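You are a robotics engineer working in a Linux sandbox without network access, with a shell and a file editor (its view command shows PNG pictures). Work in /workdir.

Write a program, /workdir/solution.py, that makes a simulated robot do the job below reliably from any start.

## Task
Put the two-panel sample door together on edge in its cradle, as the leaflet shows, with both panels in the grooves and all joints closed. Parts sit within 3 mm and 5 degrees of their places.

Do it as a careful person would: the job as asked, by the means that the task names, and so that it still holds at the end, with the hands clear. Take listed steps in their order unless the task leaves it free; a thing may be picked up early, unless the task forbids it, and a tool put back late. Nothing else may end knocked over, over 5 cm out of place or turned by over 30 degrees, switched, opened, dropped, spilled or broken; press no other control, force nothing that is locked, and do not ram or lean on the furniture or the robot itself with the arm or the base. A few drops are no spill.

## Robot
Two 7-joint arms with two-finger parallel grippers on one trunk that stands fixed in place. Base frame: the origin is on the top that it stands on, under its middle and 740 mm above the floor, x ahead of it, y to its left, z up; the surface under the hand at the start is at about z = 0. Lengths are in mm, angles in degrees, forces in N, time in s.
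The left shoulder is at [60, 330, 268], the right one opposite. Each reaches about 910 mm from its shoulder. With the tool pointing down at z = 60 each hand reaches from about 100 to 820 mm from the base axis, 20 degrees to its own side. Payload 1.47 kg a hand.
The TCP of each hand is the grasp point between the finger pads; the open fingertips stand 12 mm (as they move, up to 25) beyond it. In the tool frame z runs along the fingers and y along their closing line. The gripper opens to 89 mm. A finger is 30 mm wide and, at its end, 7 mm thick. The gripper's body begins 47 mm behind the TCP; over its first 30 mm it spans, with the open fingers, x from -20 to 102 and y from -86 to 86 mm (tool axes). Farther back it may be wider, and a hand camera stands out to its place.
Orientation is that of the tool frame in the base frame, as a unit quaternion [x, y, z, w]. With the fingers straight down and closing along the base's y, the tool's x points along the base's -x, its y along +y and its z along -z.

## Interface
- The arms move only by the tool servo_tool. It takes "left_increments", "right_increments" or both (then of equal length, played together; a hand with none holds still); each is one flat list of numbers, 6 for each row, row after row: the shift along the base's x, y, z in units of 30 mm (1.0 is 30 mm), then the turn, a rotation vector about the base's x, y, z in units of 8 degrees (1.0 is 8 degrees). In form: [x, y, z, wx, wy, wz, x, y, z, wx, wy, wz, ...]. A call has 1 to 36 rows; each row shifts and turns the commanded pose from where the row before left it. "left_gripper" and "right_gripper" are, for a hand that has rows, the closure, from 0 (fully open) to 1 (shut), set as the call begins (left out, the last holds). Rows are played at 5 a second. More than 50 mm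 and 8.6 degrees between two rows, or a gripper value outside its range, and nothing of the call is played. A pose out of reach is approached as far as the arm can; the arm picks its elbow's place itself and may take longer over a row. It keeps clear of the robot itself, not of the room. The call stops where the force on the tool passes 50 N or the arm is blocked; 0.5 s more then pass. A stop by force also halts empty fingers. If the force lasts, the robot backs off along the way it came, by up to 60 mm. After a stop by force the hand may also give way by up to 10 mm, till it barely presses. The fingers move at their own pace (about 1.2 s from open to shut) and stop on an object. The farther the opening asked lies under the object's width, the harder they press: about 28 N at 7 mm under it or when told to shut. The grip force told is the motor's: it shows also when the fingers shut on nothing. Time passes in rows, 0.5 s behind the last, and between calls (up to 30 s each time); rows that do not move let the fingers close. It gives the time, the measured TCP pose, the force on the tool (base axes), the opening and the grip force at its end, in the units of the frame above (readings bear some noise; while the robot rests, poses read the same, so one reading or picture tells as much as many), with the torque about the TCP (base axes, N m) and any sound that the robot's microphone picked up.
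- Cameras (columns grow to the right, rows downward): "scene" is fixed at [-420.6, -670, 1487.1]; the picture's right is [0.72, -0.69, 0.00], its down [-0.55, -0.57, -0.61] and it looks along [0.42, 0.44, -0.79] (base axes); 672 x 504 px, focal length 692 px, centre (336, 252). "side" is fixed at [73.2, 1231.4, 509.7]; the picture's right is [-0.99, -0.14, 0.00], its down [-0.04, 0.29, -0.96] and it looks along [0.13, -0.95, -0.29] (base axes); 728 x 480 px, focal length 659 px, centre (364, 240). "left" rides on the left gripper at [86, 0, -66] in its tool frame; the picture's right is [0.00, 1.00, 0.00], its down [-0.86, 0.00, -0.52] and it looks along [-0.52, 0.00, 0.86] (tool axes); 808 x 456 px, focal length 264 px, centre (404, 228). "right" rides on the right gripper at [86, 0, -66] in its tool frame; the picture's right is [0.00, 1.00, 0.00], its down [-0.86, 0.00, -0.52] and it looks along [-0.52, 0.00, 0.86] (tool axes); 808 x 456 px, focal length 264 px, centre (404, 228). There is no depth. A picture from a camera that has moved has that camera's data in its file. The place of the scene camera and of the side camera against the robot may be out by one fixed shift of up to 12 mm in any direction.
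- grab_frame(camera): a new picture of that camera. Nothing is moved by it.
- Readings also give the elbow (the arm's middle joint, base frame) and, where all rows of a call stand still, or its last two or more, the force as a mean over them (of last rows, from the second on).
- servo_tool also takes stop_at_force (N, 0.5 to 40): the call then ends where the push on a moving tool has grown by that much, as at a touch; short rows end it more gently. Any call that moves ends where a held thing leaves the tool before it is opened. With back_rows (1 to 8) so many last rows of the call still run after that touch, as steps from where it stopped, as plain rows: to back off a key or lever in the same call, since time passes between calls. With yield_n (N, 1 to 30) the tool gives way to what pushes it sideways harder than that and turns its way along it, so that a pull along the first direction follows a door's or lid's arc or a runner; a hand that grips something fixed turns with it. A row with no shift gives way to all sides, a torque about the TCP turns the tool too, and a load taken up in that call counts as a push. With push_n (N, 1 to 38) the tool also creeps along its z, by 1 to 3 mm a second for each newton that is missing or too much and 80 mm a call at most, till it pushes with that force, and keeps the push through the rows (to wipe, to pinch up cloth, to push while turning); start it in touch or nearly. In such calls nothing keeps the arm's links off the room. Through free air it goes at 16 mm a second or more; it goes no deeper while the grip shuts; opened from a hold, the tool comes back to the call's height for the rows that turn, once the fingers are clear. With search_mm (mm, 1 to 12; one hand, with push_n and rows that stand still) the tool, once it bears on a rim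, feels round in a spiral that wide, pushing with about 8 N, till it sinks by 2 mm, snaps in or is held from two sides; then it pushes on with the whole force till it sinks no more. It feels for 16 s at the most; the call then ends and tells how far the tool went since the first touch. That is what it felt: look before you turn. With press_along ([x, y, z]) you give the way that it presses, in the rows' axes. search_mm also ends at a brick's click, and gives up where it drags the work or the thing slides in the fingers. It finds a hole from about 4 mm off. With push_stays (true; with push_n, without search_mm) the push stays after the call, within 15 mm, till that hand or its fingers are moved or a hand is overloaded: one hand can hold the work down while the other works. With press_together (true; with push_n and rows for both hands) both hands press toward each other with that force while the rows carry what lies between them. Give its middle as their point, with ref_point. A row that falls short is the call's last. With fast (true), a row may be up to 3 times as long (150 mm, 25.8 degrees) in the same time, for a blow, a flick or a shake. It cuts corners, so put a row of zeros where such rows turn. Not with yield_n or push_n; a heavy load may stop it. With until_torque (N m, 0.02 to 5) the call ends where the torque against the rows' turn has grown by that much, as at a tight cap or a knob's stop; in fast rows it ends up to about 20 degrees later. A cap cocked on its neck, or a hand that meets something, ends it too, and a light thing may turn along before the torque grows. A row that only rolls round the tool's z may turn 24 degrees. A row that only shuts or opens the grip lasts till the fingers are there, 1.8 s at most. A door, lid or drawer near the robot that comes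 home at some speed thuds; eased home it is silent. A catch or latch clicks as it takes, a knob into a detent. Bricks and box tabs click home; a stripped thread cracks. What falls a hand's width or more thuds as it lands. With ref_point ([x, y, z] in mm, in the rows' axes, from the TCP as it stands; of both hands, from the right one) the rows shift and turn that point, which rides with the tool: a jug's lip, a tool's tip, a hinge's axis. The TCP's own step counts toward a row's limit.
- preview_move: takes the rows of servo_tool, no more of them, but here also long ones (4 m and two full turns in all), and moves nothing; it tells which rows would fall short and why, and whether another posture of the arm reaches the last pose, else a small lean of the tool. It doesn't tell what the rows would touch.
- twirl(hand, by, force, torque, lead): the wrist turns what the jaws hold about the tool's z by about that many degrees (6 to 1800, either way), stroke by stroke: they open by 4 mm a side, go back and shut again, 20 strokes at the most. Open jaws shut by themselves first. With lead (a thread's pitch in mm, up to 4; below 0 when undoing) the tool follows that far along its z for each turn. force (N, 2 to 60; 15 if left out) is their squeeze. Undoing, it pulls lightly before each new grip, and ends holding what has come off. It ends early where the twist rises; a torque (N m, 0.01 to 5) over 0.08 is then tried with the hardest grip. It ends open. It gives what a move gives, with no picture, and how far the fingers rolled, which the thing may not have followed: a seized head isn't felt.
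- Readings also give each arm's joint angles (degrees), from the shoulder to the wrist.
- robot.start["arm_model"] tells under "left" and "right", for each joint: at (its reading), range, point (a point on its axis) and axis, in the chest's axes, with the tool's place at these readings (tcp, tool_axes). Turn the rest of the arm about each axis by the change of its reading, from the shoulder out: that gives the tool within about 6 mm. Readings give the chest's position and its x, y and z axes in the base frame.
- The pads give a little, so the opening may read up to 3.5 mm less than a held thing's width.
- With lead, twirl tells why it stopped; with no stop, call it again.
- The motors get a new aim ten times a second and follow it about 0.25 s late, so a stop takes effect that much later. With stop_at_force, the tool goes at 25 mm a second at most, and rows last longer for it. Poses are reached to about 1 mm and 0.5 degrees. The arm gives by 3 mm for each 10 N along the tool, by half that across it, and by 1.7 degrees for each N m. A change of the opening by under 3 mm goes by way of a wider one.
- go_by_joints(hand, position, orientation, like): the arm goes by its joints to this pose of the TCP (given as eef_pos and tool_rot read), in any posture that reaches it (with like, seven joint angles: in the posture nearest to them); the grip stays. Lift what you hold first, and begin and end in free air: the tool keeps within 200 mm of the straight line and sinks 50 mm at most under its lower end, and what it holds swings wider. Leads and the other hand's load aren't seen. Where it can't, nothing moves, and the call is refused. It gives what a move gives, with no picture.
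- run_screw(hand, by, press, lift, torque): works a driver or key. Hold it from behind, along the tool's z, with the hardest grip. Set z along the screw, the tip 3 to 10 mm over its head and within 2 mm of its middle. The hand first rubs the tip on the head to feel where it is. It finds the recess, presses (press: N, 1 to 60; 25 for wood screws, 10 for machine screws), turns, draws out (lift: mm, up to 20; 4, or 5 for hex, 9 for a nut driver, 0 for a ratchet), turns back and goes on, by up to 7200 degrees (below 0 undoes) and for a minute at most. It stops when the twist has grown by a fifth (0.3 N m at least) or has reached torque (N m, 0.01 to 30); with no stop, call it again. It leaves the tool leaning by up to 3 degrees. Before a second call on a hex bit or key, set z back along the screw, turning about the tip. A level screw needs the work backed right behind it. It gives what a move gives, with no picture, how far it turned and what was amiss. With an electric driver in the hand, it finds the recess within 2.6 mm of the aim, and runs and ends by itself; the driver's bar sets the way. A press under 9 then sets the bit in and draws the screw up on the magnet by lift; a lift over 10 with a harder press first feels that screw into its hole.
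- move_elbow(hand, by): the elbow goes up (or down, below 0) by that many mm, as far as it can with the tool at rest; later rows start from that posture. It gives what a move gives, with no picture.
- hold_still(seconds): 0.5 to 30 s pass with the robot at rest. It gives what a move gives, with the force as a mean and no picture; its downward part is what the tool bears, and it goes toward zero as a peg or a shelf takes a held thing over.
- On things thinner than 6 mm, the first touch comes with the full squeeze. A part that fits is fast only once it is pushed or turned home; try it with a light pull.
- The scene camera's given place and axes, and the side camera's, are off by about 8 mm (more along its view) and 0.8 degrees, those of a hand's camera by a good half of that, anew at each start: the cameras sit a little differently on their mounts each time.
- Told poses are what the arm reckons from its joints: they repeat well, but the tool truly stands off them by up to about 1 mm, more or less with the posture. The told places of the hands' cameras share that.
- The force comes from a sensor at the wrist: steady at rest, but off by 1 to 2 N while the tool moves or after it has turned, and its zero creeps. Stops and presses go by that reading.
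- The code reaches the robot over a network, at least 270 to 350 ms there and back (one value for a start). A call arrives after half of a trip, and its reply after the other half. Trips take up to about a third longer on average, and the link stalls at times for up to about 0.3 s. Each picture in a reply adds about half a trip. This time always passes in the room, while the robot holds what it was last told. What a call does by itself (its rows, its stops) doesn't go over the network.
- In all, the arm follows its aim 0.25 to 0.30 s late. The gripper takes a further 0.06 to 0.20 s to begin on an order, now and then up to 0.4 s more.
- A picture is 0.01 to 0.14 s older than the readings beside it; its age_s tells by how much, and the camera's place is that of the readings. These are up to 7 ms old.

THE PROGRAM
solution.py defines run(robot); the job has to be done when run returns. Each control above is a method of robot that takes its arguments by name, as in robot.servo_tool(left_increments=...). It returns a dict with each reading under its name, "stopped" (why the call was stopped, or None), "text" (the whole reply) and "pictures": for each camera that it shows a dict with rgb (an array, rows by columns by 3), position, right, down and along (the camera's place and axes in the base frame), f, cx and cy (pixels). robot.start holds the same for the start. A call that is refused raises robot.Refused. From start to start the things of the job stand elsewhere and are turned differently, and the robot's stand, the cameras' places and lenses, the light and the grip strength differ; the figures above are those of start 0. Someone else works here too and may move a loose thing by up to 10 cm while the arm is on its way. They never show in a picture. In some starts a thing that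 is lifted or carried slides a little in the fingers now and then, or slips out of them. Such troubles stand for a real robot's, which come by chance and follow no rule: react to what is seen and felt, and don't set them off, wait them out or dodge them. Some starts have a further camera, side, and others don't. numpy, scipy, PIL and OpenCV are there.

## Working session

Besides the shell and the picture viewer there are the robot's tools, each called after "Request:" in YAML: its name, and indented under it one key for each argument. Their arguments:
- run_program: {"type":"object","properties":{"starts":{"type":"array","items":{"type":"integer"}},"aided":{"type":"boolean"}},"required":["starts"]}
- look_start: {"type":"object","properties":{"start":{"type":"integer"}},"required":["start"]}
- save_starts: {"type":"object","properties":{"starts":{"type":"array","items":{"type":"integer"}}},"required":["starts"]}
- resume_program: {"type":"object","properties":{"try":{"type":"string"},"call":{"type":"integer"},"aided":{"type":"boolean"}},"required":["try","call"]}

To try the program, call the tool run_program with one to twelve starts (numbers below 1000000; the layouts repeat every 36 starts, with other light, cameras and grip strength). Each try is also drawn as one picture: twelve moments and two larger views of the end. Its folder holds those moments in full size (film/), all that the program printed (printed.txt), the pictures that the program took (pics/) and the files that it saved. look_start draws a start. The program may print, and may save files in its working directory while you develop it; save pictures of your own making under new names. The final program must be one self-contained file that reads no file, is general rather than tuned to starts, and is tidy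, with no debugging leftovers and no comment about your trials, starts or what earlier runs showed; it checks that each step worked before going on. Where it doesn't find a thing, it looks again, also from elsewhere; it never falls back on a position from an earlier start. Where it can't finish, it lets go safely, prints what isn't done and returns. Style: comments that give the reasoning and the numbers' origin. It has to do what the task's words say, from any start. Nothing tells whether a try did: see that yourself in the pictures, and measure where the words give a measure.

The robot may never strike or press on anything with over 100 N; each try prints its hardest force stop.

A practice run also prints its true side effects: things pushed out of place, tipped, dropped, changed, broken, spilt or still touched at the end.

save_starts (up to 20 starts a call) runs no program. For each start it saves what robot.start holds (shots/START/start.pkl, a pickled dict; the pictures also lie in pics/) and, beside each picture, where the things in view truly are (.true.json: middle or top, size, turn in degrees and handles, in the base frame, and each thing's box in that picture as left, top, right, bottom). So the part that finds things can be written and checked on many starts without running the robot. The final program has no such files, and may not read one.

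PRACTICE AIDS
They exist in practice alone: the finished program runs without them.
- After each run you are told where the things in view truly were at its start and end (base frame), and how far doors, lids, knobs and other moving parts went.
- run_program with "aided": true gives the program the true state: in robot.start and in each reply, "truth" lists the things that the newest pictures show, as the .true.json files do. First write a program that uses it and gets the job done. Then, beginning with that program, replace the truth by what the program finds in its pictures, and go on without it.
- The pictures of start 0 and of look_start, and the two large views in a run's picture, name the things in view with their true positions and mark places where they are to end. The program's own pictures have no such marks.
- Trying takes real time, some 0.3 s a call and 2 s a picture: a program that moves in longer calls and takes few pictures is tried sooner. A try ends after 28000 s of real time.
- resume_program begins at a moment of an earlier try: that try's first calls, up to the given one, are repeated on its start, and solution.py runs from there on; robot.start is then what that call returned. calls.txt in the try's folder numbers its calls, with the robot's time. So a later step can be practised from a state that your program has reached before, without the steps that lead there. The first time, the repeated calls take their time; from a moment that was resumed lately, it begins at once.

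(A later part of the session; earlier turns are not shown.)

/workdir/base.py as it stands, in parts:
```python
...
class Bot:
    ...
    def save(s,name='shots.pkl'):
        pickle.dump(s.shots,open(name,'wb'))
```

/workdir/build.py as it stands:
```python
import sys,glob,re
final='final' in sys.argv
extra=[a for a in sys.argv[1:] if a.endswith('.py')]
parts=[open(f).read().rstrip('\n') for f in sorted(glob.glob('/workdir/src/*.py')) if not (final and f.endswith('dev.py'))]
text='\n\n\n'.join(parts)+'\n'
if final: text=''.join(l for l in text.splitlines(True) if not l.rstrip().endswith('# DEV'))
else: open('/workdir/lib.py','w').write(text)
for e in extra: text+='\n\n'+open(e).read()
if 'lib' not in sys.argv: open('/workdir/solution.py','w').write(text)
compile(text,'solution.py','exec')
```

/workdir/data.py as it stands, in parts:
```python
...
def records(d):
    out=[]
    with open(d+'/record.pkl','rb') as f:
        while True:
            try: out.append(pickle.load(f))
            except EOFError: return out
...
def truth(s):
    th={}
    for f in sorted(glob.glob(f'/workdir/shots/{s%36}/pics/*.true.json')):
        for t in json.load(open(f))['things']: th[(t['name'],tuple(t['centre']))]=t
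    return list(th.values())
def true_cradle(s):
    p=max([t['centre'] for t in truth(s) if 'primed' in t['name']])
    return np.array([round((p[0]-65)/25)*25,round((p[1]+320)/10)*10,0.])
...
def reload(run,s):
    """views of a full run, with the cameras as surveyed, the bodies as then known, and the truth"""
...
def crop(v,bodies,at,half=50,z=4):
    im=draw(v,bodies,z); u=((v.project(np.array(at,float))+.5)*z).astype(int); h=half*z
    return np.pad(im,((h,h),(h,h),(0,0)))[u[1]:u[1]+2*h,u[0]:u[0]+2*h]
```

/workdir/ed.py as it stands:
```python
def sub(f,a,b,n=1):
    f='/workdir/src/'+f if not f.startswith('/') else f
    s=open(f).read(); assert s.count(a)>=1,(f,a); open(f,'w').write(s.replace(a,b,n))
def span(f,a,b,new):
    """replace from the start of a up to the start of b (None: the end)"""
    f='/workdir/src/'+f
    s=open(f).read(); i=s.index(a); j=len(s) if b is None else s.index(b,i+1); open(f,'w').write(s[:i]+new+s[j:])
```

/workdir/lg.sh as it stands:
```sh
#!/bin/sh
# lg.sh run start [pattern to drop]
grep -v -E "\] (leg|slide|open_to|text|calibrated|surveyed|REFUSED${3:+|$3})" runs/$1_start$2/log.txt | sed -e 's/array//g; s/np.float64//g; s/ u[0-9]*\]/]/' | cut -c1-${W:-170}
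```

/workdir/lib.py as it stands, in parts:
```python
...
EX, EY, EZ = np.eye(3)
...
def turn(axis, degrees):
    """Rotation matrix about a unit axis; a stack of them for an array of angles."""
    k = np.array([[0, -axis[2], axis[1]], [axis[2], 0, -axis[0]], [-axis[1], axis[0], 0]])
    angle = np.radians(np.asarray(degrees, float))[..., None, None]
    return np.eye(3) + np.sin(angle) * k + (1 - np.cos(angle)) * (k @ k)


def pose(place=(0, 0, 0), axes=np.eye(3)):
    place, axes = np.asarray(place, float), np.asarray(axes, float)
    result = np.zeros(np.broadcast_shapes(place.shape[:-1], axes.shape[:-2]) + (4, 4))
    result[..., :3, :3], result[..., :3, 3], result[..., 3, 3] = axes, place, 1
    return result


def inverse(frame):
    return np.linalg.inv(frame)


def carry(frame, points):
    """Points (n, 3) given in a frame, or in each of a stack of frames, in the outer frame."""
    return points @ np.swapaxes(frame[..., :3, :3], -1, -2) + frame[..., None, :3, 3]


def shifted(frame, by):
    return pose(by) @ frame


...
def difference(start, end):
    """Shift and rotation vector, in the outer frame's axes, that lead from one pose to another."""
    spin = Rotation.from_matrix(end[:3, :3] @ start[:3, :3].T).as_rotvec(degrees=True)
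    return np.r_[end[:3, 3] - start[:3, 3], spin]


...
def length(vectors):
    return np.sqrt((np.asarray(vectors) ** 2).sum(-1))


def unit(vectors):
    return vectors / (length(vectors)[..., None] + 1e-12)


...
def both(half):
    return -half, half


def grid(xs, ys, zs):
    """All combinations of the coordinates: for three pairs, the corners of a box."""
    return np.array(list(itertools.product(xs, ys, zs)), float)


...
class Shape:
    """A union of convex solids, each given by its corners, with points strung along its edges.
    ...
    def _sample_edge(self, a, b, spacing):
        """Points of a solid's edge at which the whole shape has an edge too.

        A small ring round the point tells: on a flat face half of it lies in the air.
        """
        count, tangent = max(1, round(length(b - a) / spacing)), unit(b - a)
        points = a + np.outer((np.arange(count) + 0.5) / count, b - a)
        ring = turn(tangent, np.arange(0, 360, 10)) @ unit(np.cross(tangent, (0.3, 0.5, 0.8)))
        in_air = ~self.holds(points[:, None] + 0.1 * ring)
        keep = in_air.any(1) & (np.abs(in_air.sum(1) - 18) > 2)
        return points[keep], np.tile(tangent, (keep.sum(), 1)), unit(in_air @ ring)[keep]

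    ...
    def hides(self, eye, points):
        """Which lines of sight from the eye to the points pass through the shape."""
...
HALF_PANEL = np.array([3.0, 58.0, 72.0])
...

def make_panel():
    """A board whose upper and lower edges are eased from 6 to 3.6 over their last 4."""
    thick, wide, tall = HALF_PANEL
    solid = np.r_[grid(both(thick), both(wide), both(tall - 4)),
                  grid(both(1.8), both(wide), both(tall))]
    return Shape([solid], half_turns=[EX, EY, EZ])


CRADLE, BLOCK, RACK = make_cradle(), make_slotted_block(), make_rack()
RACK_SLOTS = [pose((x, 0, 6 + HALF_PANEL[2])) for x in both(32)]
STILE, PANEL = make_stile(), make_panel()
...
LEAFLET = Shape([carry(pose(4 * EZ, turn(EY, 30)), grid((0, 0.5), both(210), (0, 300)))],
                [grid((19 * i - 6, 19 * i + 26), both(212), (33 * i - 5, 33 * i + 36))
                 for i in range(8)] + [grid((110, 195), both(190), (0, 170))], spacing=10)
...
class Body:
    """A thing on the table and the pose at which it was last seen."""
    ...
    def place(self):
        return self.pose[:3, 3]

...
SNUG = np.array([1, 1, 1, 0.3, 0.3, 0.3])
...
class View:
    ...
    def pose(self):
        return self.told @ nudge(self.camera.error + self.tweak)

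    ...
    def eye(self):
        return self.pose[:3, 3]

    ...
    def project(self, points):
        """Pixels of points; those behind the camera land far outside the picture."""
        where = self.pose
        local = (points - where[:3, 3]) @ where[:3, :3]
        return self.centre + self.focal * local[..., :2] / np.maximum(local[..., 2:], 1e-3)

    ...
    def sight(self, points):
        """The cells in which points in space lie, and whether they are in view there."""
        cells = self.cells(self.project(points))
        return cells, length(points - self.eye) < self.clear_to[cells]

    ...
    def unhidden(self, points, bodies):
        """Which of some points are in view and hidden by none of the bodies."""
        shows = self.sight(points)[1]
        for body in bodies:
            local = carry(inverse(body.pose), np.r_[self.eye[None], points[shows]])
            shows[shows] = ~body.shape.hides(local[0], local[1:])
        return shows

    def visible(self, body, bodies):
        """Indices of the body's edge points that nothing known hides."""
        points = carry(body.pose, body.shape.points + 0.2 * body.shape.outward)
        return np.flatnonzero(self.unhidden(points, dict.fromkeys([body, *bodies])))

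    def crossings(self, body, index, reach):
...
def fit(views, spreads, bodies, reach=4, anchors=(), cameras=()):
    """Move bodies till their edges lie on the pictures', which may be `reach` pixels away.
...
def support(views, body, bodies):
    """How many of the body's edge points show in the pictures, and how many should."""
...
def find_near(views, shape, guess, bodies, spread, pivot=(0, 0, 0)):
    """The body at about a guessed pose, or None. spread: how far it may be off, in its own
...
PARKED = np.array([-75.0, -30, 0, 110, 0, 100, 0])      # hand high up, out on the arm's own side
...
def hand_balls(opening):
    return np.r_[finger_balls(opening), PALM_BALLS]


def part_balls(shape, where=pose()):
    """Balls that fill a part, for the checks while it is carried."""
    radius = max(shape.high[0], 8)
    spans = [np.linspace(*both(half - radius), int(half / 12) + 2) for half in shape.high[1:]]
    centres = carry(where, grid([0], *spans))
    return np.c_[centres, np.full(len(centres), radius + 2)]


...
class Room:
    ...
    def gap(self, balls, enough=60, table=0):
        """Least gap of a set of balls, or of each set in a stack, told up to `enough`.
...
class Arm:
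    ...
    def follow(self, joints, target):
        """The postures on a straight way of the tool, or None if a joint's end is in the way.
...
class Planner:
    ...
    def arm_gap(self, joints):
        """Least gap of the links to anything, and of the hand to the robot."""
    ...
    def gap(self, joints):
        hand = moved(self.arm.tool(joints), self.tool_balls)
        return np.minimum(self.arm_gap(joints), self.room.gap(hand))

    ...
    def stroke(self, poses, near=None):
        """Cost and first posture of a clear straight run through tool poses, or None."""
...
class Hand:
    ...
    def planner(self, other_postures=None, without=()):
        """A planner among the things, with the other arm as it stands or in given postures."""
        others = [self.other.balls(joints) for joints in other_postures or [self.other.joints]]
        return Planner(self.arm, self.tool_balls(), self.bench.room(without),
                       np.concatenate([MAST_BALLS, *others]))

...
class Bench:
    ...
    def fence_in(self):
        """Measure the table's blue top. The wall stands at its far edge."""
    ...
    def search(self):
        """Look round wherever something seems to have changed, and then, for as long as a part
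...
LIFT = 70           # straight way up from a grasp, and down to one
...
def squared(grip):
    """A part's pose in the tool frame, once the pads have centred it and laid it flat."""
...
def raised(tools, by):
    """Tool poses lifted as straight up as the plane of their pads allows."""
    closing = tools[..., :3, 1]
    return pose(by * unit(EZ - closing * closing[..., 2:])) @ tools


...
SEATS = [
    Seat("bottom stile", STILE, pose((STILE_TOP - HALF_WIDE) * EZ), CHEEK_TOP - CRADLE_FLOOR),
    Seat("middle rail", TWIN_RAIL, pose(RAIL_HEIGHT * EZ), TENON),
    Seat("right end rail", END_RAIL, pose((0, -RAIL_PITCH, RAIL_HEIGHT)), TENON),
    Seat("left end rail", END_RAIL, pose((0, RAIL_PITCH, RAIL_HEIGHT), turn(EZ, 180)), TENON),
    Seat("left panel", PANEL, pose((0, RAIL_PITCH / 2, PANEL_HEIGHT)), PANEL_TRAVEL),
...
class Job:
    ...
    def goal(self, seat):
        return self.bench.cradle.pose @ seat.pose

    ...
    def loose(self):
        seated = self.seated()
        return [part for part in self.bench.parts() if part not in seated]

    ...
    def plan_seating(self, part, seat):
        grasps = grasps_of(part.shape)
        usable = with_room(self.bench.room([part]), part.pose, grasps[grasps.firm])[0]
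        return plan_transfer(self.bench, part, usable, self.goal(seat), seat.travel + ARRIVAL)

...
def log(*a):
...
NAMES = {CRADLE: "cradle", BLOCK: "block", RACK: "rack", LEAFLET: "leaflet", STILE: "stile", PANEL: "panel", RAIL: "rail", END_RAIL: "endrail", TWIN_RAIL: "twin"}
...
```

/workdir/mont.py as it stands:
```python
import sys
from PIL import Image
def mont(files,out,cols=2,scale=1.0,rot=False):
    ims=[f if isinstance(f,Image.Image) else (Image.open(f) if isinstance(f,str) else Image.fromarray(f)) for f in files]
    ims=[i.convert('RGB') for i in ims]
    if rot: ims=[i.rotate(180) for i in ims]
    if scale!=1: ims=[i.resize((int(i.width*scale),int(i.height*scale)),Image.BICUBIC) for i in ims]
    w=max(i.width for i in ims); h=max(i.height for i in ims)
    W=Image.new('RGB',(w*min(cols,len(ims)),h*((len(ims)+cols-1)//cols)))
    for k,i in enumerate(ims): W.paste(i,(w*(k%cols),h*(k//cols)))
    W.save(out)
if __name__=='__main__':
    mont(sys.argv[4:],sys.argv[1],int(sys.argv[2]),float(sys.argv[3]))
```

View /workdir/v/a.png

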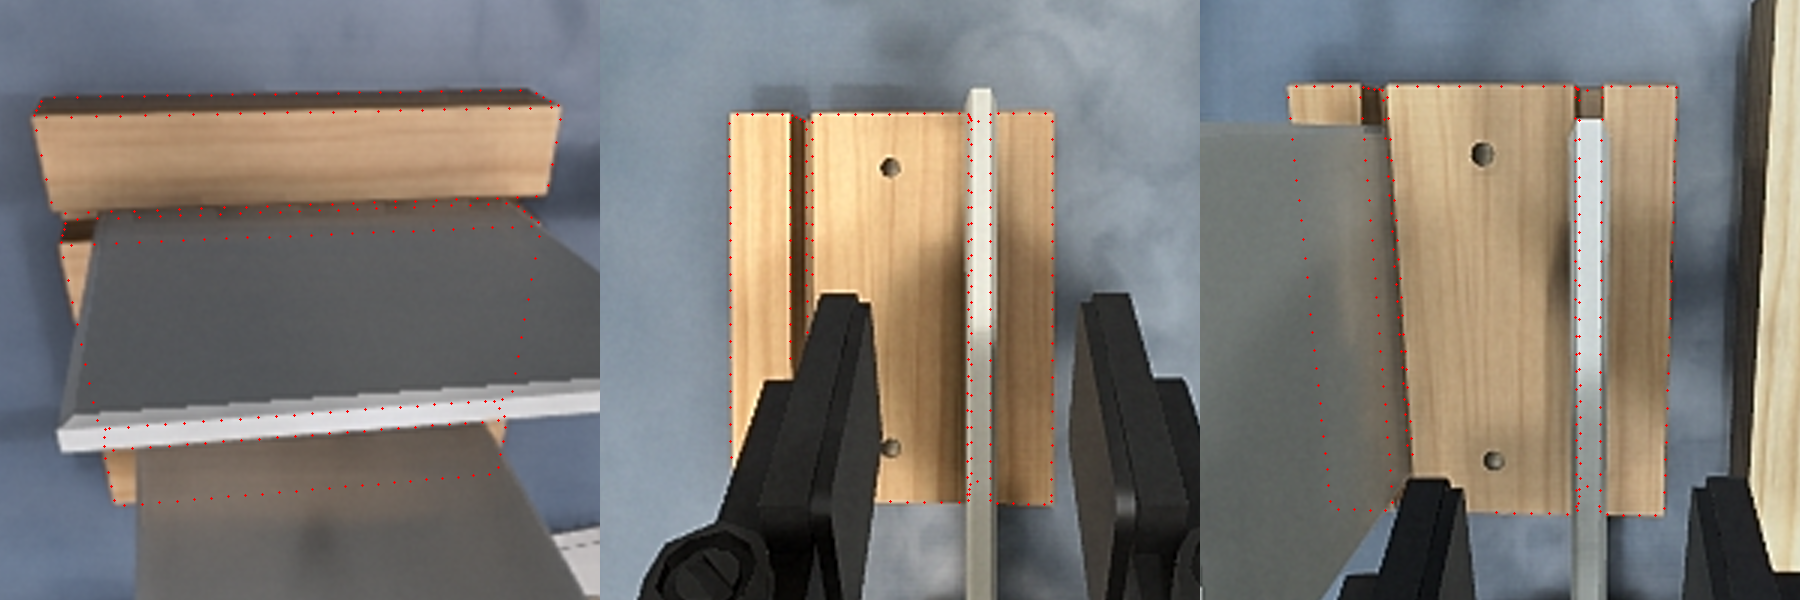

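```bash
cd /workdir && cat > e.py <<'E'
from data import *
ims=[]
for s,i in ((55,67),(36,73),(50,97)):
    cams,V=reload('015',s); v=V[i]
    p=max([b for b in v.bodies if b.shape is PANEL],key=lambda b:b.place[2])
    c=min(carry(p.pose,grid([0],both(58),both(72))),key=lambda x:length(x-v.eye)); print(carry(inverse(p.pose),v.eye[None]),length(c-v.eye))
    ims.append(crop(v,[],c,50,5))
for s,i in ((36,74),(36,71),(59,70)):
    cams,V=reload('015',s); v=V[i if i!=71 else 70]
    p=max([b for b in v.bodies if b.shape is PANEL],key=lambda b:b.place[2]-length(b.place-v.eye))
    c=min(carry(p.pose,grid([0],both(58),both(72))),key=lambda x:length(x-v.eye)+999*(not v.sight(x)[1])); print(carry(inverse(p.pose),v.eye[None]),length(c-v.eye))
    ims.append(crop(v,[],c,25,10))
mont(ims,'v/a.png',3)
E
python3 e.py
```

```text
[[  0.79  98.45 114.72]] 58.83585562436139
[[ -1.31 -57.89 125.11]] 53.12750454085172
[[  0.88 -94.27  99.04]] 45.25148865838687
[[154.08 -81.39  84.66]] 220.97288943206362
[[ 59.8   31.81 189.13]] 134.09915926742195
[[-265.46 -159.54   -5.49]] 291.8984768734099
```

View /workdir/v/a.png

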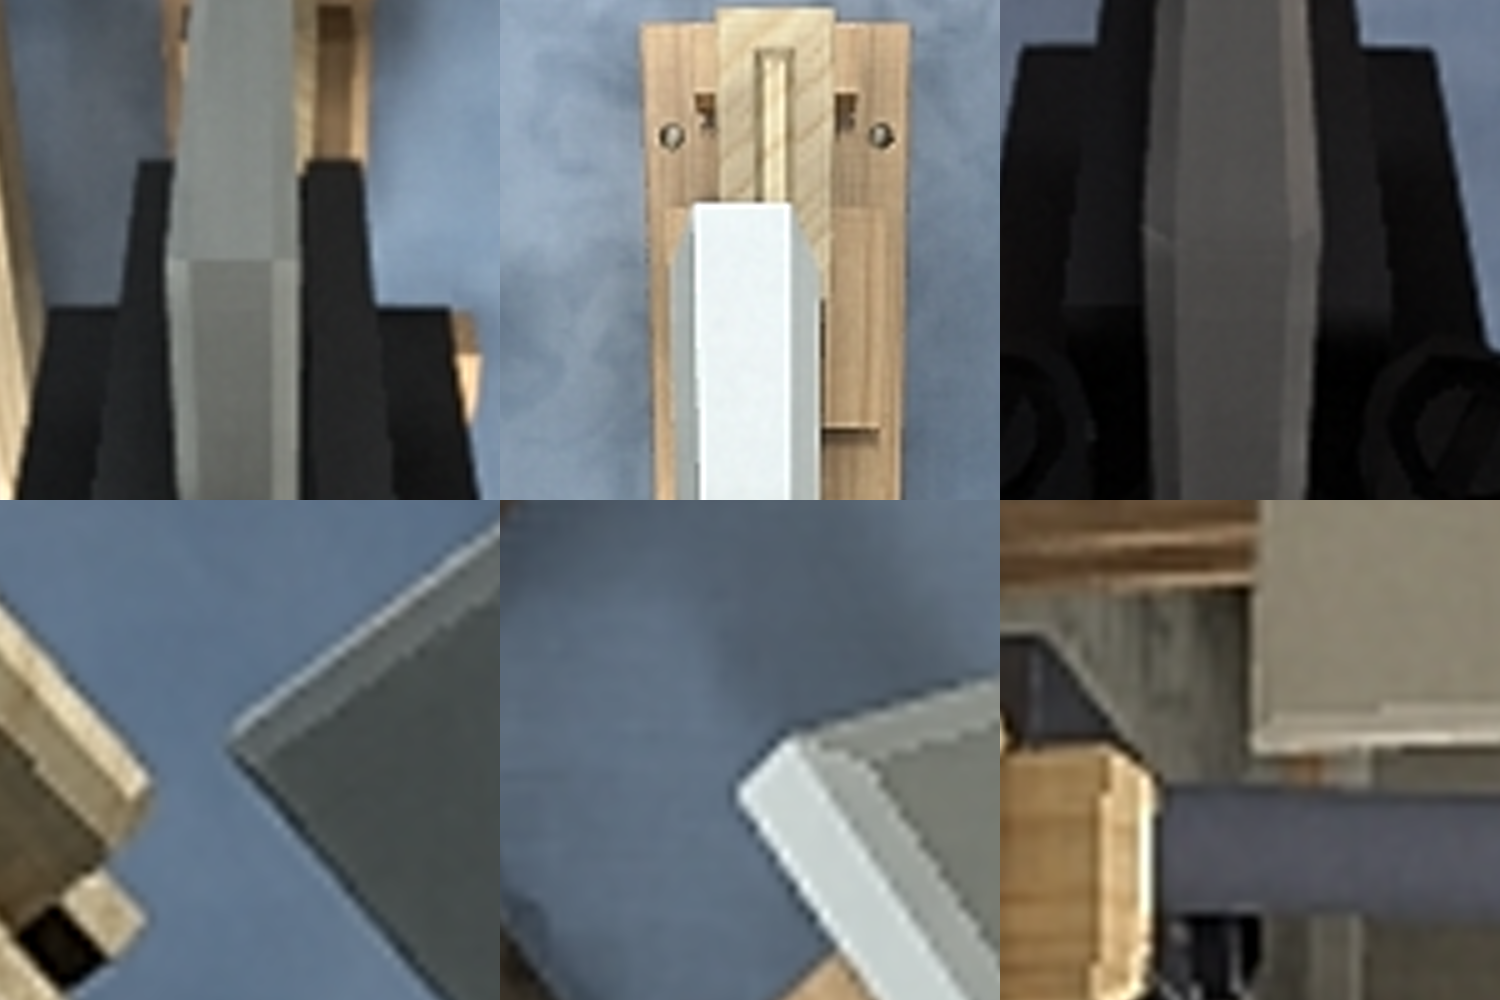

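```bash
cd /workdir && python3 - <<'E'
from ed import *
span('1_geometry.py','def make_panel','CRADLE, BLOCK, RACK =','''def make_panel():
    """A board whose edges are eased from 6 to 3.6 over their last 4."""
    thick, wide, tall = HALF_PANEL
    solid = np.r_[grid(both(thick), both(wide - 4), both(tall - 4)),
                  grid(both(1.8), both(wide), both(tall))]
    return Shape([solid], half_turns=[EX, EY, EZ], spacing=3)


''')
sub('1_geometry.py','''np.arange(0, 360, 10)) @ unit(np.cross(tangent, (0.3, 0.5, 0.8)))''','''np.arange(0, 360, 5)) @ unit(np.cross(tangent, (0.3, 0.5, 0.8)))''')
sub('1_geometry.py','(np.abs(in_air.sum(1) - 18) > 2)','(np.abs(in_air.sum(1) - 36) > 2)')
sub('2_vision.py','''        points = carry(body.pose, body.shape.points + 0.2 * body.shape.outward)
        return np.flatnonzero(self.unhidden(points, dict.fromkeys([body, *bodies])))
''','''        lifted = body.shape.points + 0.2 * body.shape.outward
        shows = self.unhidden(carry(body.pose, lifted), dict.fromkeys([body, *bodies]))
        if body.shape is PANEL:     # its facets are all of one grey: the outline counts most
            inner = PANEL.hides(eye := (inverse(body.pose) @ self.pose)[:3, 3], 2 * lifted - eye)
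            shows &= ~inner | (np.arange(len(shows)) % 4 == 0)
        return np.flatnonzero(shows)
''')
E
python3 -c "
from data import *
print([len(s.points) for s in NAMES])"; python3 build.py lib; cat > e.py <<'E'
from data import *
import lib
print([len(s.points) for s in NAMES],len(PANEL.ridges))
def panel(p):
    w,h,c=p
    lib.PANEL=Shape([np.r_[grid(both(3), both(w - c), both(h - c)),grid(both(1.8), both(w), both(h))]],spacing=3); return lib.PANEL
D=[]
for s in (36,40,42,43,50,53,57,59):
    cams,V=reload('015',s)
    for l in open(f'runs/015_start{s}/log.txt'):
        if 'recheck panel' in l:
            i=int(l.split()[1][1:]); at=np.array(re.search(r'2 \[(.*?)\]',l[20:]).group(1).split(),float)
            B=V[i+1].bodies; p=min(B,key=lambda b:length(b.place-at)); D.append((V[i-1:i+2],p,[b for b in B if b is not p]))
def score(p):
    sh=panel(p); t=[]
    for vs,q,O in D:
        b=Body(sh,q.pose); fit(vs,{b:3*SNUG},O,3); t.append(np.divide(*support(vs,b,O)))
    return np.mean(t)
p=np.array([58,72,4.])
for i in range(3):
    r=[score(p+d*.5*np.eye(3)[i]) for d in range(-3,4)]; p[i]+=(np.argmax(r)-3)*.5
    print(i,p[i],np.round(r,3).tolist())
print([t['size'] for t in truth(0) if 'primed' in t['name']])
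E
time python3 e.py
```

```text
[707, 312, 392, 288, 800, 252, 388, 572, 756]
[754, 312, 392, 288, 800, 688, 432, 616, 800] 6
0 58.5 [0.669, 0.699, 0.724, 0.755, 0.76, 0.707, 0.696]
1 71.5 [0.763, 0.761, 0.764, 0.76, 0.764, 0.763, 0.761]
2 2.5 [0.818, 0.813, 0.771, 0.764, 0.762, 0.789, 0.782]
[[116.0, 6.0, 144.0], [116.0, 6.0, 144.0]]
real	0m25.946s
user	0m24.714s
sys	0m0.698s
```

```bash
cd /workdir && python3 - <<'E'
from ed import *
sub('1_geometry.py','over their last 4."""\n    thick','over their last 2."""\n    thick')
sub('1_geometry.py','both(wide - 4), both(tall - 4)','both(wide - 2), both(tall - 2)')
E
python3 build.py lib; cat > t10.py <<'E'
"""held-panel measurements replayed: python3 t10.py RUN starts"""
from data import *
import lib
def tool(v,h): return pose(v.state[h+'_eef_pos'],Rotation.from_quat(v.state[h+'_tool_rot']).as_matrix())
run=sys.argv[1]
for s in map(int,sys.argv[2:]):
    cams,V=reload(run,s); want=False
    for l in open(f'runs/{run}_start{s}/log.txt'):
        i=int(l.split()[1][1:])
        if 'recheck panel' in l:
            at=np.array(re.search(r'2 \[(.*?)\]',l[20:]).group(1).split(),float)
            B=V[i].bodies; p=min(B,key=lambda b:length(b.place-at)); O=[b for b in B if b is not p]
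            seen=find_near(V[i-1:i+1],PANEL,p.pose,O,(2,2,2,1,1,1)); j=i+2; want=True
            foot=carry(seen.pose,np.array([[0,0,-62*np.sign(seen.pose[2,2])]]))[0]-true_cradle(s)-(30,-320,16); foot[0]=abs(foot[0])-32
            print(s,'rack',foot.round(1),'%.2f'%seen.share,end=' ')
        if '] held' in l and want:
            want=False; h=V[j].hand; views=V[i-1:i+1]; grip=squared(inverse(tool(V[j],h))@seen.pose); B=V[i].bodies
            p=max([b for b in B if b.shape is PANEL],key=lambda b:b.place[2]); O=[b for b in B if b is not p]
            fit(views,{},B,anchors=[B[0]]); closing=np.abs(grip[1,:3])>.7; g=tool(V[i],h)@grip
            m=find_near(views,PANEL,g,O,np.r_[np.where(closing,.5,6),np.where(closing,6,.2)],pivot=inverse(grip)[:3,3])
            print('held',difference(g,m.pose).round(1),'%.2f'%m.share,'eye',(views[1].eye-m.place).round())
E
time python3 t10.py 015 36 38 40 42 43 50 53 55 57 59
```

```text
36 rack [0.3 0.1 0.1] 0.85 held [-0.7  0.8  1.   0.3  0.3 -0. ] 0.88 eye [-153.   80.   84.]
36 rack [-0.  -0.7  1.6] 0.87 held [-0.3  0.3 -1.7  0.2 -0.   0. ] 0.85 eye [149. 259.  -5.]
38 rack [ 2.3  0.7 -0.8] 0.72 held [-0.  -0.5  1.2  0.1 -0.1  0.1] 0.79 eye [205. 122. -33.]
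38 rack [ 0.5 -0.   0.6] 0.74 held [ 0.2  0.2 -0.3  0.2  0.   0. ] 0.80 eye [206. 122. -31.]Traceback (most recent call last):
  File "/workdir/t10.py", line 14, in <module>
    foot=carry(seen.pose,np.array([[0,0,-62*np.sign(seen.pose[2,2])]]))[0]-true_cradle(s)-(30,-320,16); foot[0]=abs(foot[0])-32
               ^^^^^^^^^
AttributeError: 'NoneType' object has no attribute 'pose'

real	0m7.856s
user	0m7.210s
sys	0m0.468s
```

```bash
cd /workdir && sed -i 's/; j=i+2; want=True/; j=i+2; want=bool(seen)\n            if not seen: print(s,"NONE",i); continue/' t10.py && python3 t10.py 015 38 40 42 43 50 53 55 57 59 | tail -n +3
```

```text
38 NONE 132
40 rack [ 0.7  0.8 -0.2] 0.70 held [-0.7 -0.3  0.  -0.1  0.   0.2] 0.80 eye [207.  56.  37.]
40 rack [-0.6  0.8 -1.3] 0.65 held [-0.3  0.1  0.9 -0.1 -0.   0.1] 0.84 eye [207. 121. -23.]
42 rack [-0.6  0.   0.2] 0.86 held [-0.3  1.  -0.4 -0.  -0.1 -0.1] 0.86 eye [114. 204. -29.]
42 rack [1.3 0.3 0.3] 0.82 held [-0.3 -0.4 -0.5  0.1 -0.   0.1] 0.87 eye [ 57. 227. -26.]
43 rack [ 0.1 -0.4  1.1] 0.71 held [ 0.4 -0.9 -1.4 -0.5 -0.4  0. ] 0.80 eye [  61. -233.  -22.]
43 rack [ 0.4 -0.4  0.7] 0.75 held [ 0.5  0.6 -1.6  0.1  0.   0. ] 0.79 eye [267. 150.  -8.]
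50 rack [0.5 0.2 0.1] 0.82 held [-0.4  0.7  0.2  0.1 -0.  -0.1] 0.90 eye [108. 188.  30.]
50 rack [ 0.3 -0.4  0.1] 0.80 held [-0.2 -0.8  0.4  0.   0.1 -0.1] 0.92 eye [ 61. 233. -29.]
53 rack [ 0.7 -0.5  0.5] 0.83 held [ 0.3  0.7 -0.7 -0.  -0.   0.1] 0.88 eye [221.  66. -19.]
53 rack [-1.2 -0.5 -0.2] 0.87 held [ 0.8 -0.3 -0.2 -0.1 -0.9  0.1] 0.86 eye [211. -52.  34.]
55 NONE 57
55 rack [ 1.  -0.2  0.2] 0.80 held [-1.   0.9 -0.3  0.  -0.   0. ] 0.80 eye [164. 165. -28.]
57 rack [ 2.9 -1.2  0.2] 0.81 held [ 0.1 -0.2 -3.  -1.4  0.  -0. ] 0.84 eye [ 152. -271.   -4.]
57 rack [ 0.7 -0.3  0.2] 0.70 held [ 0.2 -0.1  0.9  0.4  0.1 -0.2] 0.84 eye [ -79. -300.   -6.]
59 rack [1.1 0.1 0.5] 0.90 held [ 0.2  0.1 -0.3 -0.1  0.1  0.1] 0.91 eye [265. 161.  -6.]
59 rack [ 1.4 -0.8 -0.3] 0.81 held [ 1.2 -0.2  2.6  0.1 -0.6  0. ] 0.83 eye [210. -53.  35.]
```

```bash
cd /workdir && W=175 ./lg.sh 015 38 "watcher|doubt|seated|NO PATH|held|inserted" | head -27; grep -h -m1 "] grooves" runs/015_start*/log.txt | sed 's/array//g' | grep -oE "\(\[ ?-?[0-9.]+ *, +-?[0-9.]+ *\]\)" | paste - - - ; cat t9.py
```

```text
[c75 p19 t175] recheck rail 2 [240.35 177.47 22.23] (([ 0.32, 0.26, 0.03, 0.13, -0.16, -0.15]), (0.88))
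[c83 p21 t188] recheck rail 2 [485.42 38.82 20.44] (([ 0.98, 0.52, 0.02, -0.27, 0.07, -0.02]), (0.8))
[c90 p23 t202] recheck rail 2 [521.22 118.69 9.26] (([ 0.36, 0.22, 0.23, 0.08, 0.19, -0.03]), (0.89))
[c98 p25 t218] recheck rail 2 [240.67 177.72 22.26] (([ 0.19, -0.13, -0.01, -0.03, -0.05, -0.01]), (0.88))
[c106 p27 t232] recheck rail 2 [486.41 39.34 20.46] (([-0.06, -0.26, 0.19, 0.04, 0.03, -0.03]), (0.81))
[c113 p29 t245] recheck rail 2 [521.58 118.91 9.49] (([ 0.34, 0.04, -0.22, -0.01, 0.02, -0. ]), (0.9))
[c122 p31 t262] recheck rail 2 [240.86 177.6 22.25] (([ 0.02, 0.06, -0.03, -0.02, -0.08, -0.06]), (0.88))
[c122 p31 t262] grooves (([241., 178., 22.]), ([8.04, 0. ])) (([486., 39., 21.]), ([0. , 2.46])) (([522., 119., 9.]), ([0. , 1.76]))
[c122 p31 t262] == advance bottom stile stile [169.9 239.25 22.16] wanted t 262.30
[c130 p33 t277] recheck stile 2 [169.9 239.25 22.16] (([ 0.41, 0.38, -0.15, 0.09, -0.48, -0.09]), (0.87))
[c130 p33 t277] pick right cost 1.18 tcp [ 0. -6.47 15.65] z [ 0. 0.26 -0.97] width 19.00 to [325. 20. 34.] 43.00 43.00
[c158 p39 t336] grooves (([241., 178., 22.]), ([8.04, 0. ])) (([486., 39., 21.]), ([0. , 2.46])) (([522., 119., 9.]), ([0. , 1.76]))
[c158 p39 t336] == advance middle rail twin [240.88 177.65 22.22] wanted t 336.50
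[c169 p41 t355] recheck twin 2 [240.88 177.65 22.22] (([-0.01, 0.66, -0.33, 0.07, 0.09, 0.08]), (0.81))
[c169 p41 t355] pick left cost 2.17 tcp [ 0. -19.8 -6.63] z [0. 0.71 0.71] width 19.00 to [325. 20. 122.] 43.00 43.00
[c200 p47 t424] grooves (([326., 20., 121.]), ([8.04, 0. ])) (([486., 39., 21.]), ([0. , 2.46])) (([522., 119., 9.]), ([0. , 1.76]))
[c200 p47 t424] == advance right end rail endrail [486.34 39.08 20.65] wanted t 424.00
[c215 p49 t454] recheck endrail 2 [486.34 39.08 20.65] (([-0.14, -0.27, -0.43, 0.1 , 0.06, -0.01]), (0.83))
[c215 p49 t454] pick left cost 3.27 tcp [ 0. 22.88 -33.15] z [ 0. -1. 0.] width 19.00 to [550. 370. 23.] 27.00 43.00
[c248 p56 t528] searched [([550. , 369.87])] ('panel', ([ 385.2, -299.9, 78.1])) ('panel', ([ 328.4, -299.8, 78.1])) ('stile', ([325.8, 20.4, 34.3])) ('stile', ([ 210.2, -166.
[c248 p56 t528] grooves (([326., 20., 121.]), ([8.04, 0. ])) (([550., 370., 23.]), ([0. , 2.46])) (([522., 119., 9.]), ([0. , 1.76]))
[c248 p56 t528] == advance right end rail endrail [550. 369.87 22.5 ] wanted t 528.60
[c254 p58 t541] recheck endrail 2 [550. 369.87 22.5 ] (([-0.01, -0.04, 0.35, 0.44, -0.98, 0.05]), (0.84))
[c254 p58 t541] pick left cost 2.96 tcp [ 0. 19.8 -61.88] z [ 0. -0.71 0.71] width 19.00 to [ 325. -128. 122.] 43.00 43.00
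[c283 p64 t598] grooves (([326., 20., 121.]), ([8.04, 0. ])) (([ 326., -127., 122.]), ([0. , 2.46])) (([522., 119., 9.]), ([0. , 1.76]))
[c283 p64 t598] == advance left end rail endrail [521.92 118.95 9.27] wanted t 598.10
[c296 p66 t621] recheck endrail 2 [521.92 118.95 9.27] (([-0.76, 1.87, -0.09, 0.38, 0.31, -1.08]), (0.86))
([-0.96, 1.05])	([-0.96, 1.35])	([0.34, 2.69])
([8.04, 0. ])	([0. , 2.46])	([0. , 1.76])
([1.35, 0.73])	([-0.55, 0.97])	([-0.72, 0.89])
([-0.74, 0.91])	([1.08, 1.09])	([-0.86, 1.29])
([-0.61, 0.71])	([-0.96, 1.26])	([0.96, 0.89])
([2.69, 2.12])	([-1.72, 2.25])	([0., 0.])
([-1.91, 2.32])	([0. , 8.08])	([0. , 2.31])
([-0.8, 0.7])	([-0.88, 0.85])	([0.88, 0.91])
([2.51, 2.13])	([0. , 5.23])	([-1.81, 2.13])
([-0.71, 0.92])	([-0.96, 1.29])	([1.35, 1.23])
"""groove evidence on recorded views, by the sides as the run classified them"""
from data import *
import lib
R=[]
for a in sys.argv[1:]:
    run,s=a.split('/'); cams,views=reload(run,int(s))
    for i,v in enumerate(views):
        for p in v.bodies:
            if p.shape in (END_RAIL,TWIN_RAIL) and length(v.eye-p.place)<450:
                o=[b for b in v.bodies if b is not p]; fit([v],{p:np.array([1,1,1,.3,.3,.3])},o,4); sh,ex=support([v],p,o)
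                if sh<.5*ex: continue
                lib.GROOVE_LOG.clear(); groove_signs([v],p,v.bodies)
                for side,br,un,prof,rows in lib.GROOVE_LOG: R.append((a,i,p.shape is TWIN_RAIL or side==1,p.place[2]>100,br,un,prof,rows))
for up in (0,1):
    for g in (0,1):
        x=[r[5] for r in R if r[2]==g and r[3]==up and r[4]>6]; print('upright',up,'groove',g,len(x),np.percentile(x,(0,5,25,50,75,95,100)))
for r in R:
    if r[4]>6 and (r[5]<.22 if r[2] else r[5]>.17): print(r[0],r[1],r[2],r[3],'%.0f %.2f'%r[4:6],r[6].round().astype(int),'%.1f'%r[7])
print('low-contrast grooves'); [print(r[0],r[1],'%.0f %.2f'%r[4:6],r[6].round().astype(int)) for r in sorted([r for r in R if r[2] and r[4]>6],key=lambda r:r[5])[:9]]
```

```bash
cd /workdir && cat > e.py <<'E'
from data import *
for s,I in ((38,(21,23)),(50,(19,21,23)),(53,(19,21,23)),(57,(19,21,23))):
    cams,V=reload('015',s)
    for l in open(f'runs/015_start{s}/log.txt'):
        i=int(l.split()[1][1:])
        if 'recheck rail' in l and i in I:
            at=np.array(re.search(r'\d \[(.*?)\]',l[20:]).group(1).split(),float)
            B=V[i+1].bodies; p=min(B,key=lambda b:length(b.place-at)); o=f'{s} {at.round()} ny{p.pose[:3,1].round(1)}'
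            for v in V[i-1:i+1]:
                e=carry(inverse(p.pose),v.eye[None])[0]; side=np.sign(e[1])*22.8
                pts=carry(p.pose,grid(np.linspace(-6,6,9),[side],np.linspace(-55,55,23)))
                o+=f' | eye {e.round()} lanes {v.unhidden(pts,B).reshape(9,-1).all(0).sum()}'
            print(o)
E
python3 e.py
```

```text
38 [485.  39.  20.] ny[ 0.3 -0.7 -0.6] | eye [  33. -191.   -5.] lanes 23 | eye [238.   0. -34.] lanes 0
38 [521. 119.   9.] ny[-0.7  0.7 -0. ] | eye [-138.  135.   -4.] lanes 23 | eye [-182.  -63.    3.] lanes 17
50 [552.  93.   9.] ny[ 1.  -0.2  0. ] | eye [ 134. -130.    4.] lanes 23 | eye [158. 100.  -5.] lanes 23
50 [334. 282.   9.] ny[-0.1 -1.  -0. ] | eye [-135.  130.    4.] lanes 23 | eye [-129. -135.   -3.] lanes 23
50 [266.  11.  16.] ny[ 0.9 -0.1  0.3] | eye [178. -54. -23.] lanes 23 | eye [ 80. 168.  -5.] lanes 6
53 [361. -18.   9.] ny[-1.  0. -0.] | eye [ 131. -124.    6.] lanes 23 | eye [132. 122.  -1.] lanes 23
53 [532. 218.  22.] ny[0. 0. 1.] | eye [126. 130.   5.] lanes 23 | eye [-120.  133.    1.] lanes 23
53 [510. 283.   9.] ny[ 0. -1.  0.] | eye [ 132. -122.    2.] lanes 23 | eye [131. 124.  -4.] lanes 7
57 [481. 399.   9.] ny[-1.   0.3 -0. ] | eye [ 134. -141.    2.] lanes 23 | eye [134. 141.   1.] lanes 23
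57 [325. 420.  51.] ny[-0.   0.3 -1. ] | eye [-141. -131.  -34.] lanes 23 | eye [ 141. -131.  -32.] lanes 23
57 [386. 562.  35.] ny[-1.   0.3 -0. ] | eye [-135.  140.   -2.] lanes 23 | eye [-134. -142.   -3.] lanes 23
```

```bash
cd /workdir && cat >> data.py <<'E'
def bench_at(run,s,i):
    """a Job as it stood at picture i of a run"""
    cams,V=reload(run,s); R=records(f'/workdir/runs/{run}_start{s}')
    class Rb: Refused=Exception; start=dict(R[0][1],pictures=R[0][2])
    job=Job(Rb); b=job.bench
    for h in b.hands: h.camera=cams[h.name]
    b.bodies=V[i].bodies; b.cradle=b.bodies[0]; b.overview=V[:12]; b.fence_in(); b.state=V[i].state
    return job,V
E
cat > e.py <<'E'
from data import *
job,V=bench_at('015',53,125); b=job.bench
p=[x for x in job.loose()][0]; plan=job.plan_seating(p,SEATS[-1]); h=plan.hand; print(h.name,plan.cost,plan.pick.joints,plan.place.joints)
pl=h.planner([PARKED],[p]); pl.tool_balls=np.r_[hand_balls(19),part_balls(STILE,inverse(plan.grasp.pose))]
way=np.linspace(plan.pick.joints,plan.place.joints,8); print(pl.gap(way),pl.arm_gap(way))
for by in (40,90,160,220):
    w=h.arm.follow(way[0],shifted(h.arm.tool(way[0]),by*EZ)); print(by,w is not None and (pl.gap(w[-1:]),pl.arm_gap(w[-1:])))
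both_=b.hands
class One(list): pass
for hh in both_:
    pl=hh.planner([PARKED],[p]); pl.tool_balls=hand_balls(43)
    for g in (plan.grasp.pose,plan.grasp.pose@pose(axes=turn(EZ,180))):
        pick=p.pose@g; print(hh.name,pl.stroke([raised(pick,LIFT),pick]),pl.stroke([shifted(plan.goal@g,66*EZ),plan.goal@g]))
E
python3 e.py
```

```text
left 1.1033043919458958 [ 86.28  21.32 -11.05 116.27  14.72  28.7  -24.08] [ 84.94 -18.55 -24.78 128.41  -0.39  55.4  -29.37]
[ 11.89 -10.03  -4.29   3.13   4.3    9.59  26.81  42.8 ] [16.49 14.46 29.64 47.11 60.   60.   60.   60.  ]
40 (array([-3.13]), array([-3.13]))
90 (array([-2.2]), array([-2.2]))
160 (array([-7.66]), array([-7.66]))
220 (array([-18.33]), array([-18.33]))
left (np.float64(0.13200463761487147), array([ 86.28,  21.32, -11.05, 116.27,  14.72,  28.7 , -24.08])) (np.float64(0.00869847559907877), array([ 84.94, -18.55, -24.78, 128.41,  -0.39,  55.4 , -29.37]))
left (np.float64(0.377180635748521), array([ 97.78,  22.76, -23.08, 115.76,  23.37,  30.13, 149.99])) (np.float64(0.09325162207403677), array([ 70.86, -17.09, -12.24, 128.36,   5.03,  55.58, 146.39]))
right (np.float64(1.944536623177787), array([-34.46,  45.26, 105.8 , 156.91, 130.69, -68.88,  23.31])) (np.float64(0.013854850193693636), array([ 25.89, -16.93,  27.58, 121.31,  -1.51,  85.64, 141.88]))
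right (np.float64(2.1370819773761407), array([ -34.46,   45.26,  105.8 ,  156.91,  130.69,  -68.88, -156.69])) (np.float64(0.013854850193693657), array([ 25.89, -16.93,  27.58, 121.31,  -1.51,  85.64, -38.12]))
```

```bash
cd /workdir && cat > e.py <<'E'
from data import *
best=[]
for s in (36,42,50,57,59,55):
    cams,V=reload('015',s)
    for v in V[14:]:
        L=[b for b in v.bodies if b.shape is LEAFLET][0]; F=L.pose@pose(4*EZ,turn(EY,30))
        P=carry(F,grid([0],np.linspace(-205,205,9),np.linspace(5,295,7)))
        if v.unhidden(P,[b for b in v.bodies if b is not L]).mean()>.93:
            best.append((ConvexHull(v.project(P)).volume,v,F))
_,v,F=max(best,key=first)
P=carry(F,grid([0],np.linspace(210,-210,1050),np.linspace(300,0,750))).reshape(1050,750,3).transpose(1,0,2)
Image.fromarray(cv2.remap(v.rgb,v.project(P).astype(np.float32),None,cv2.INTER_CUBIC)).save('v/a.png')
E
python3 e.py; grep -h "] inserted" runs/015_start{36,40,42,43,50,53,57,59}/log.txt | sed 's/.*inserted//;s/\[//;s/\]//' | awk '{printf "%s:%s ",$1,$4}'; echo;  grep -h "] seated" runs/015_start*/log.txt | sed 's/.*\] \[//;s/\]//' | awk '{printf "%.2f ",$1/($2+.01)}'
```

```text
1:-0.03 0:-0.08 0:-0.04 0:-0.21 0:136.26 1:0.41 0:135.61 2:-0.01 0:-0.25 0:7.07 2:-0.44 0:-0.2 0:-1.6 0:-0.63 0:0.03 0:-0.58 0:-0.31 0:0.12 0:-0.32 0:-0.28 0:0.05 0:-0.28 0:0.13 1:-0.36 0:0.5 0:-0.24 0:-0.38 0:-0.41 0:-0.84 0:-0.63 0:-0.3 0:-0.29 0:-0.34 0:-0.07 0:-0.79 0:132.13 2:0.15 0:0.89 0:0.09 0:-0.29 1:0.04 0:-0.63 0:-0.12 0:-0.38 0:138.01 1:0.54 0:-0.05 0:-0.01 1:0.15 0:-0.11 0:0.26 0:0.6 0:-0.37 0:0.29 0:0.05 0:0.05 0:-0.41 0:0.34 0:0.72 0:0.39 
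0.93 0.84 0.84 0.89 0.92 0.89 0.95 0.90 0.77 0.80 0.69 0.93 0.84 0.92 0.85 0.87 0.82 0.94 0.92 0.94 0.93 0.94 0.92 0.89 0.95 0.86 0.83 0.77 0.70 0.73 0.71 0.90 0.90 0.90 0.89 0.87 0.81 0.76 0.91 0.93 0.83 0.94 0.88 0.81 0.90 0.87 0.67 0.65 0.69 0.94 0.86 0.84 0.92 0.85 0.81 0.90 0.93 0.89 0.94 0.94 0.81 0.89 0.96 
```

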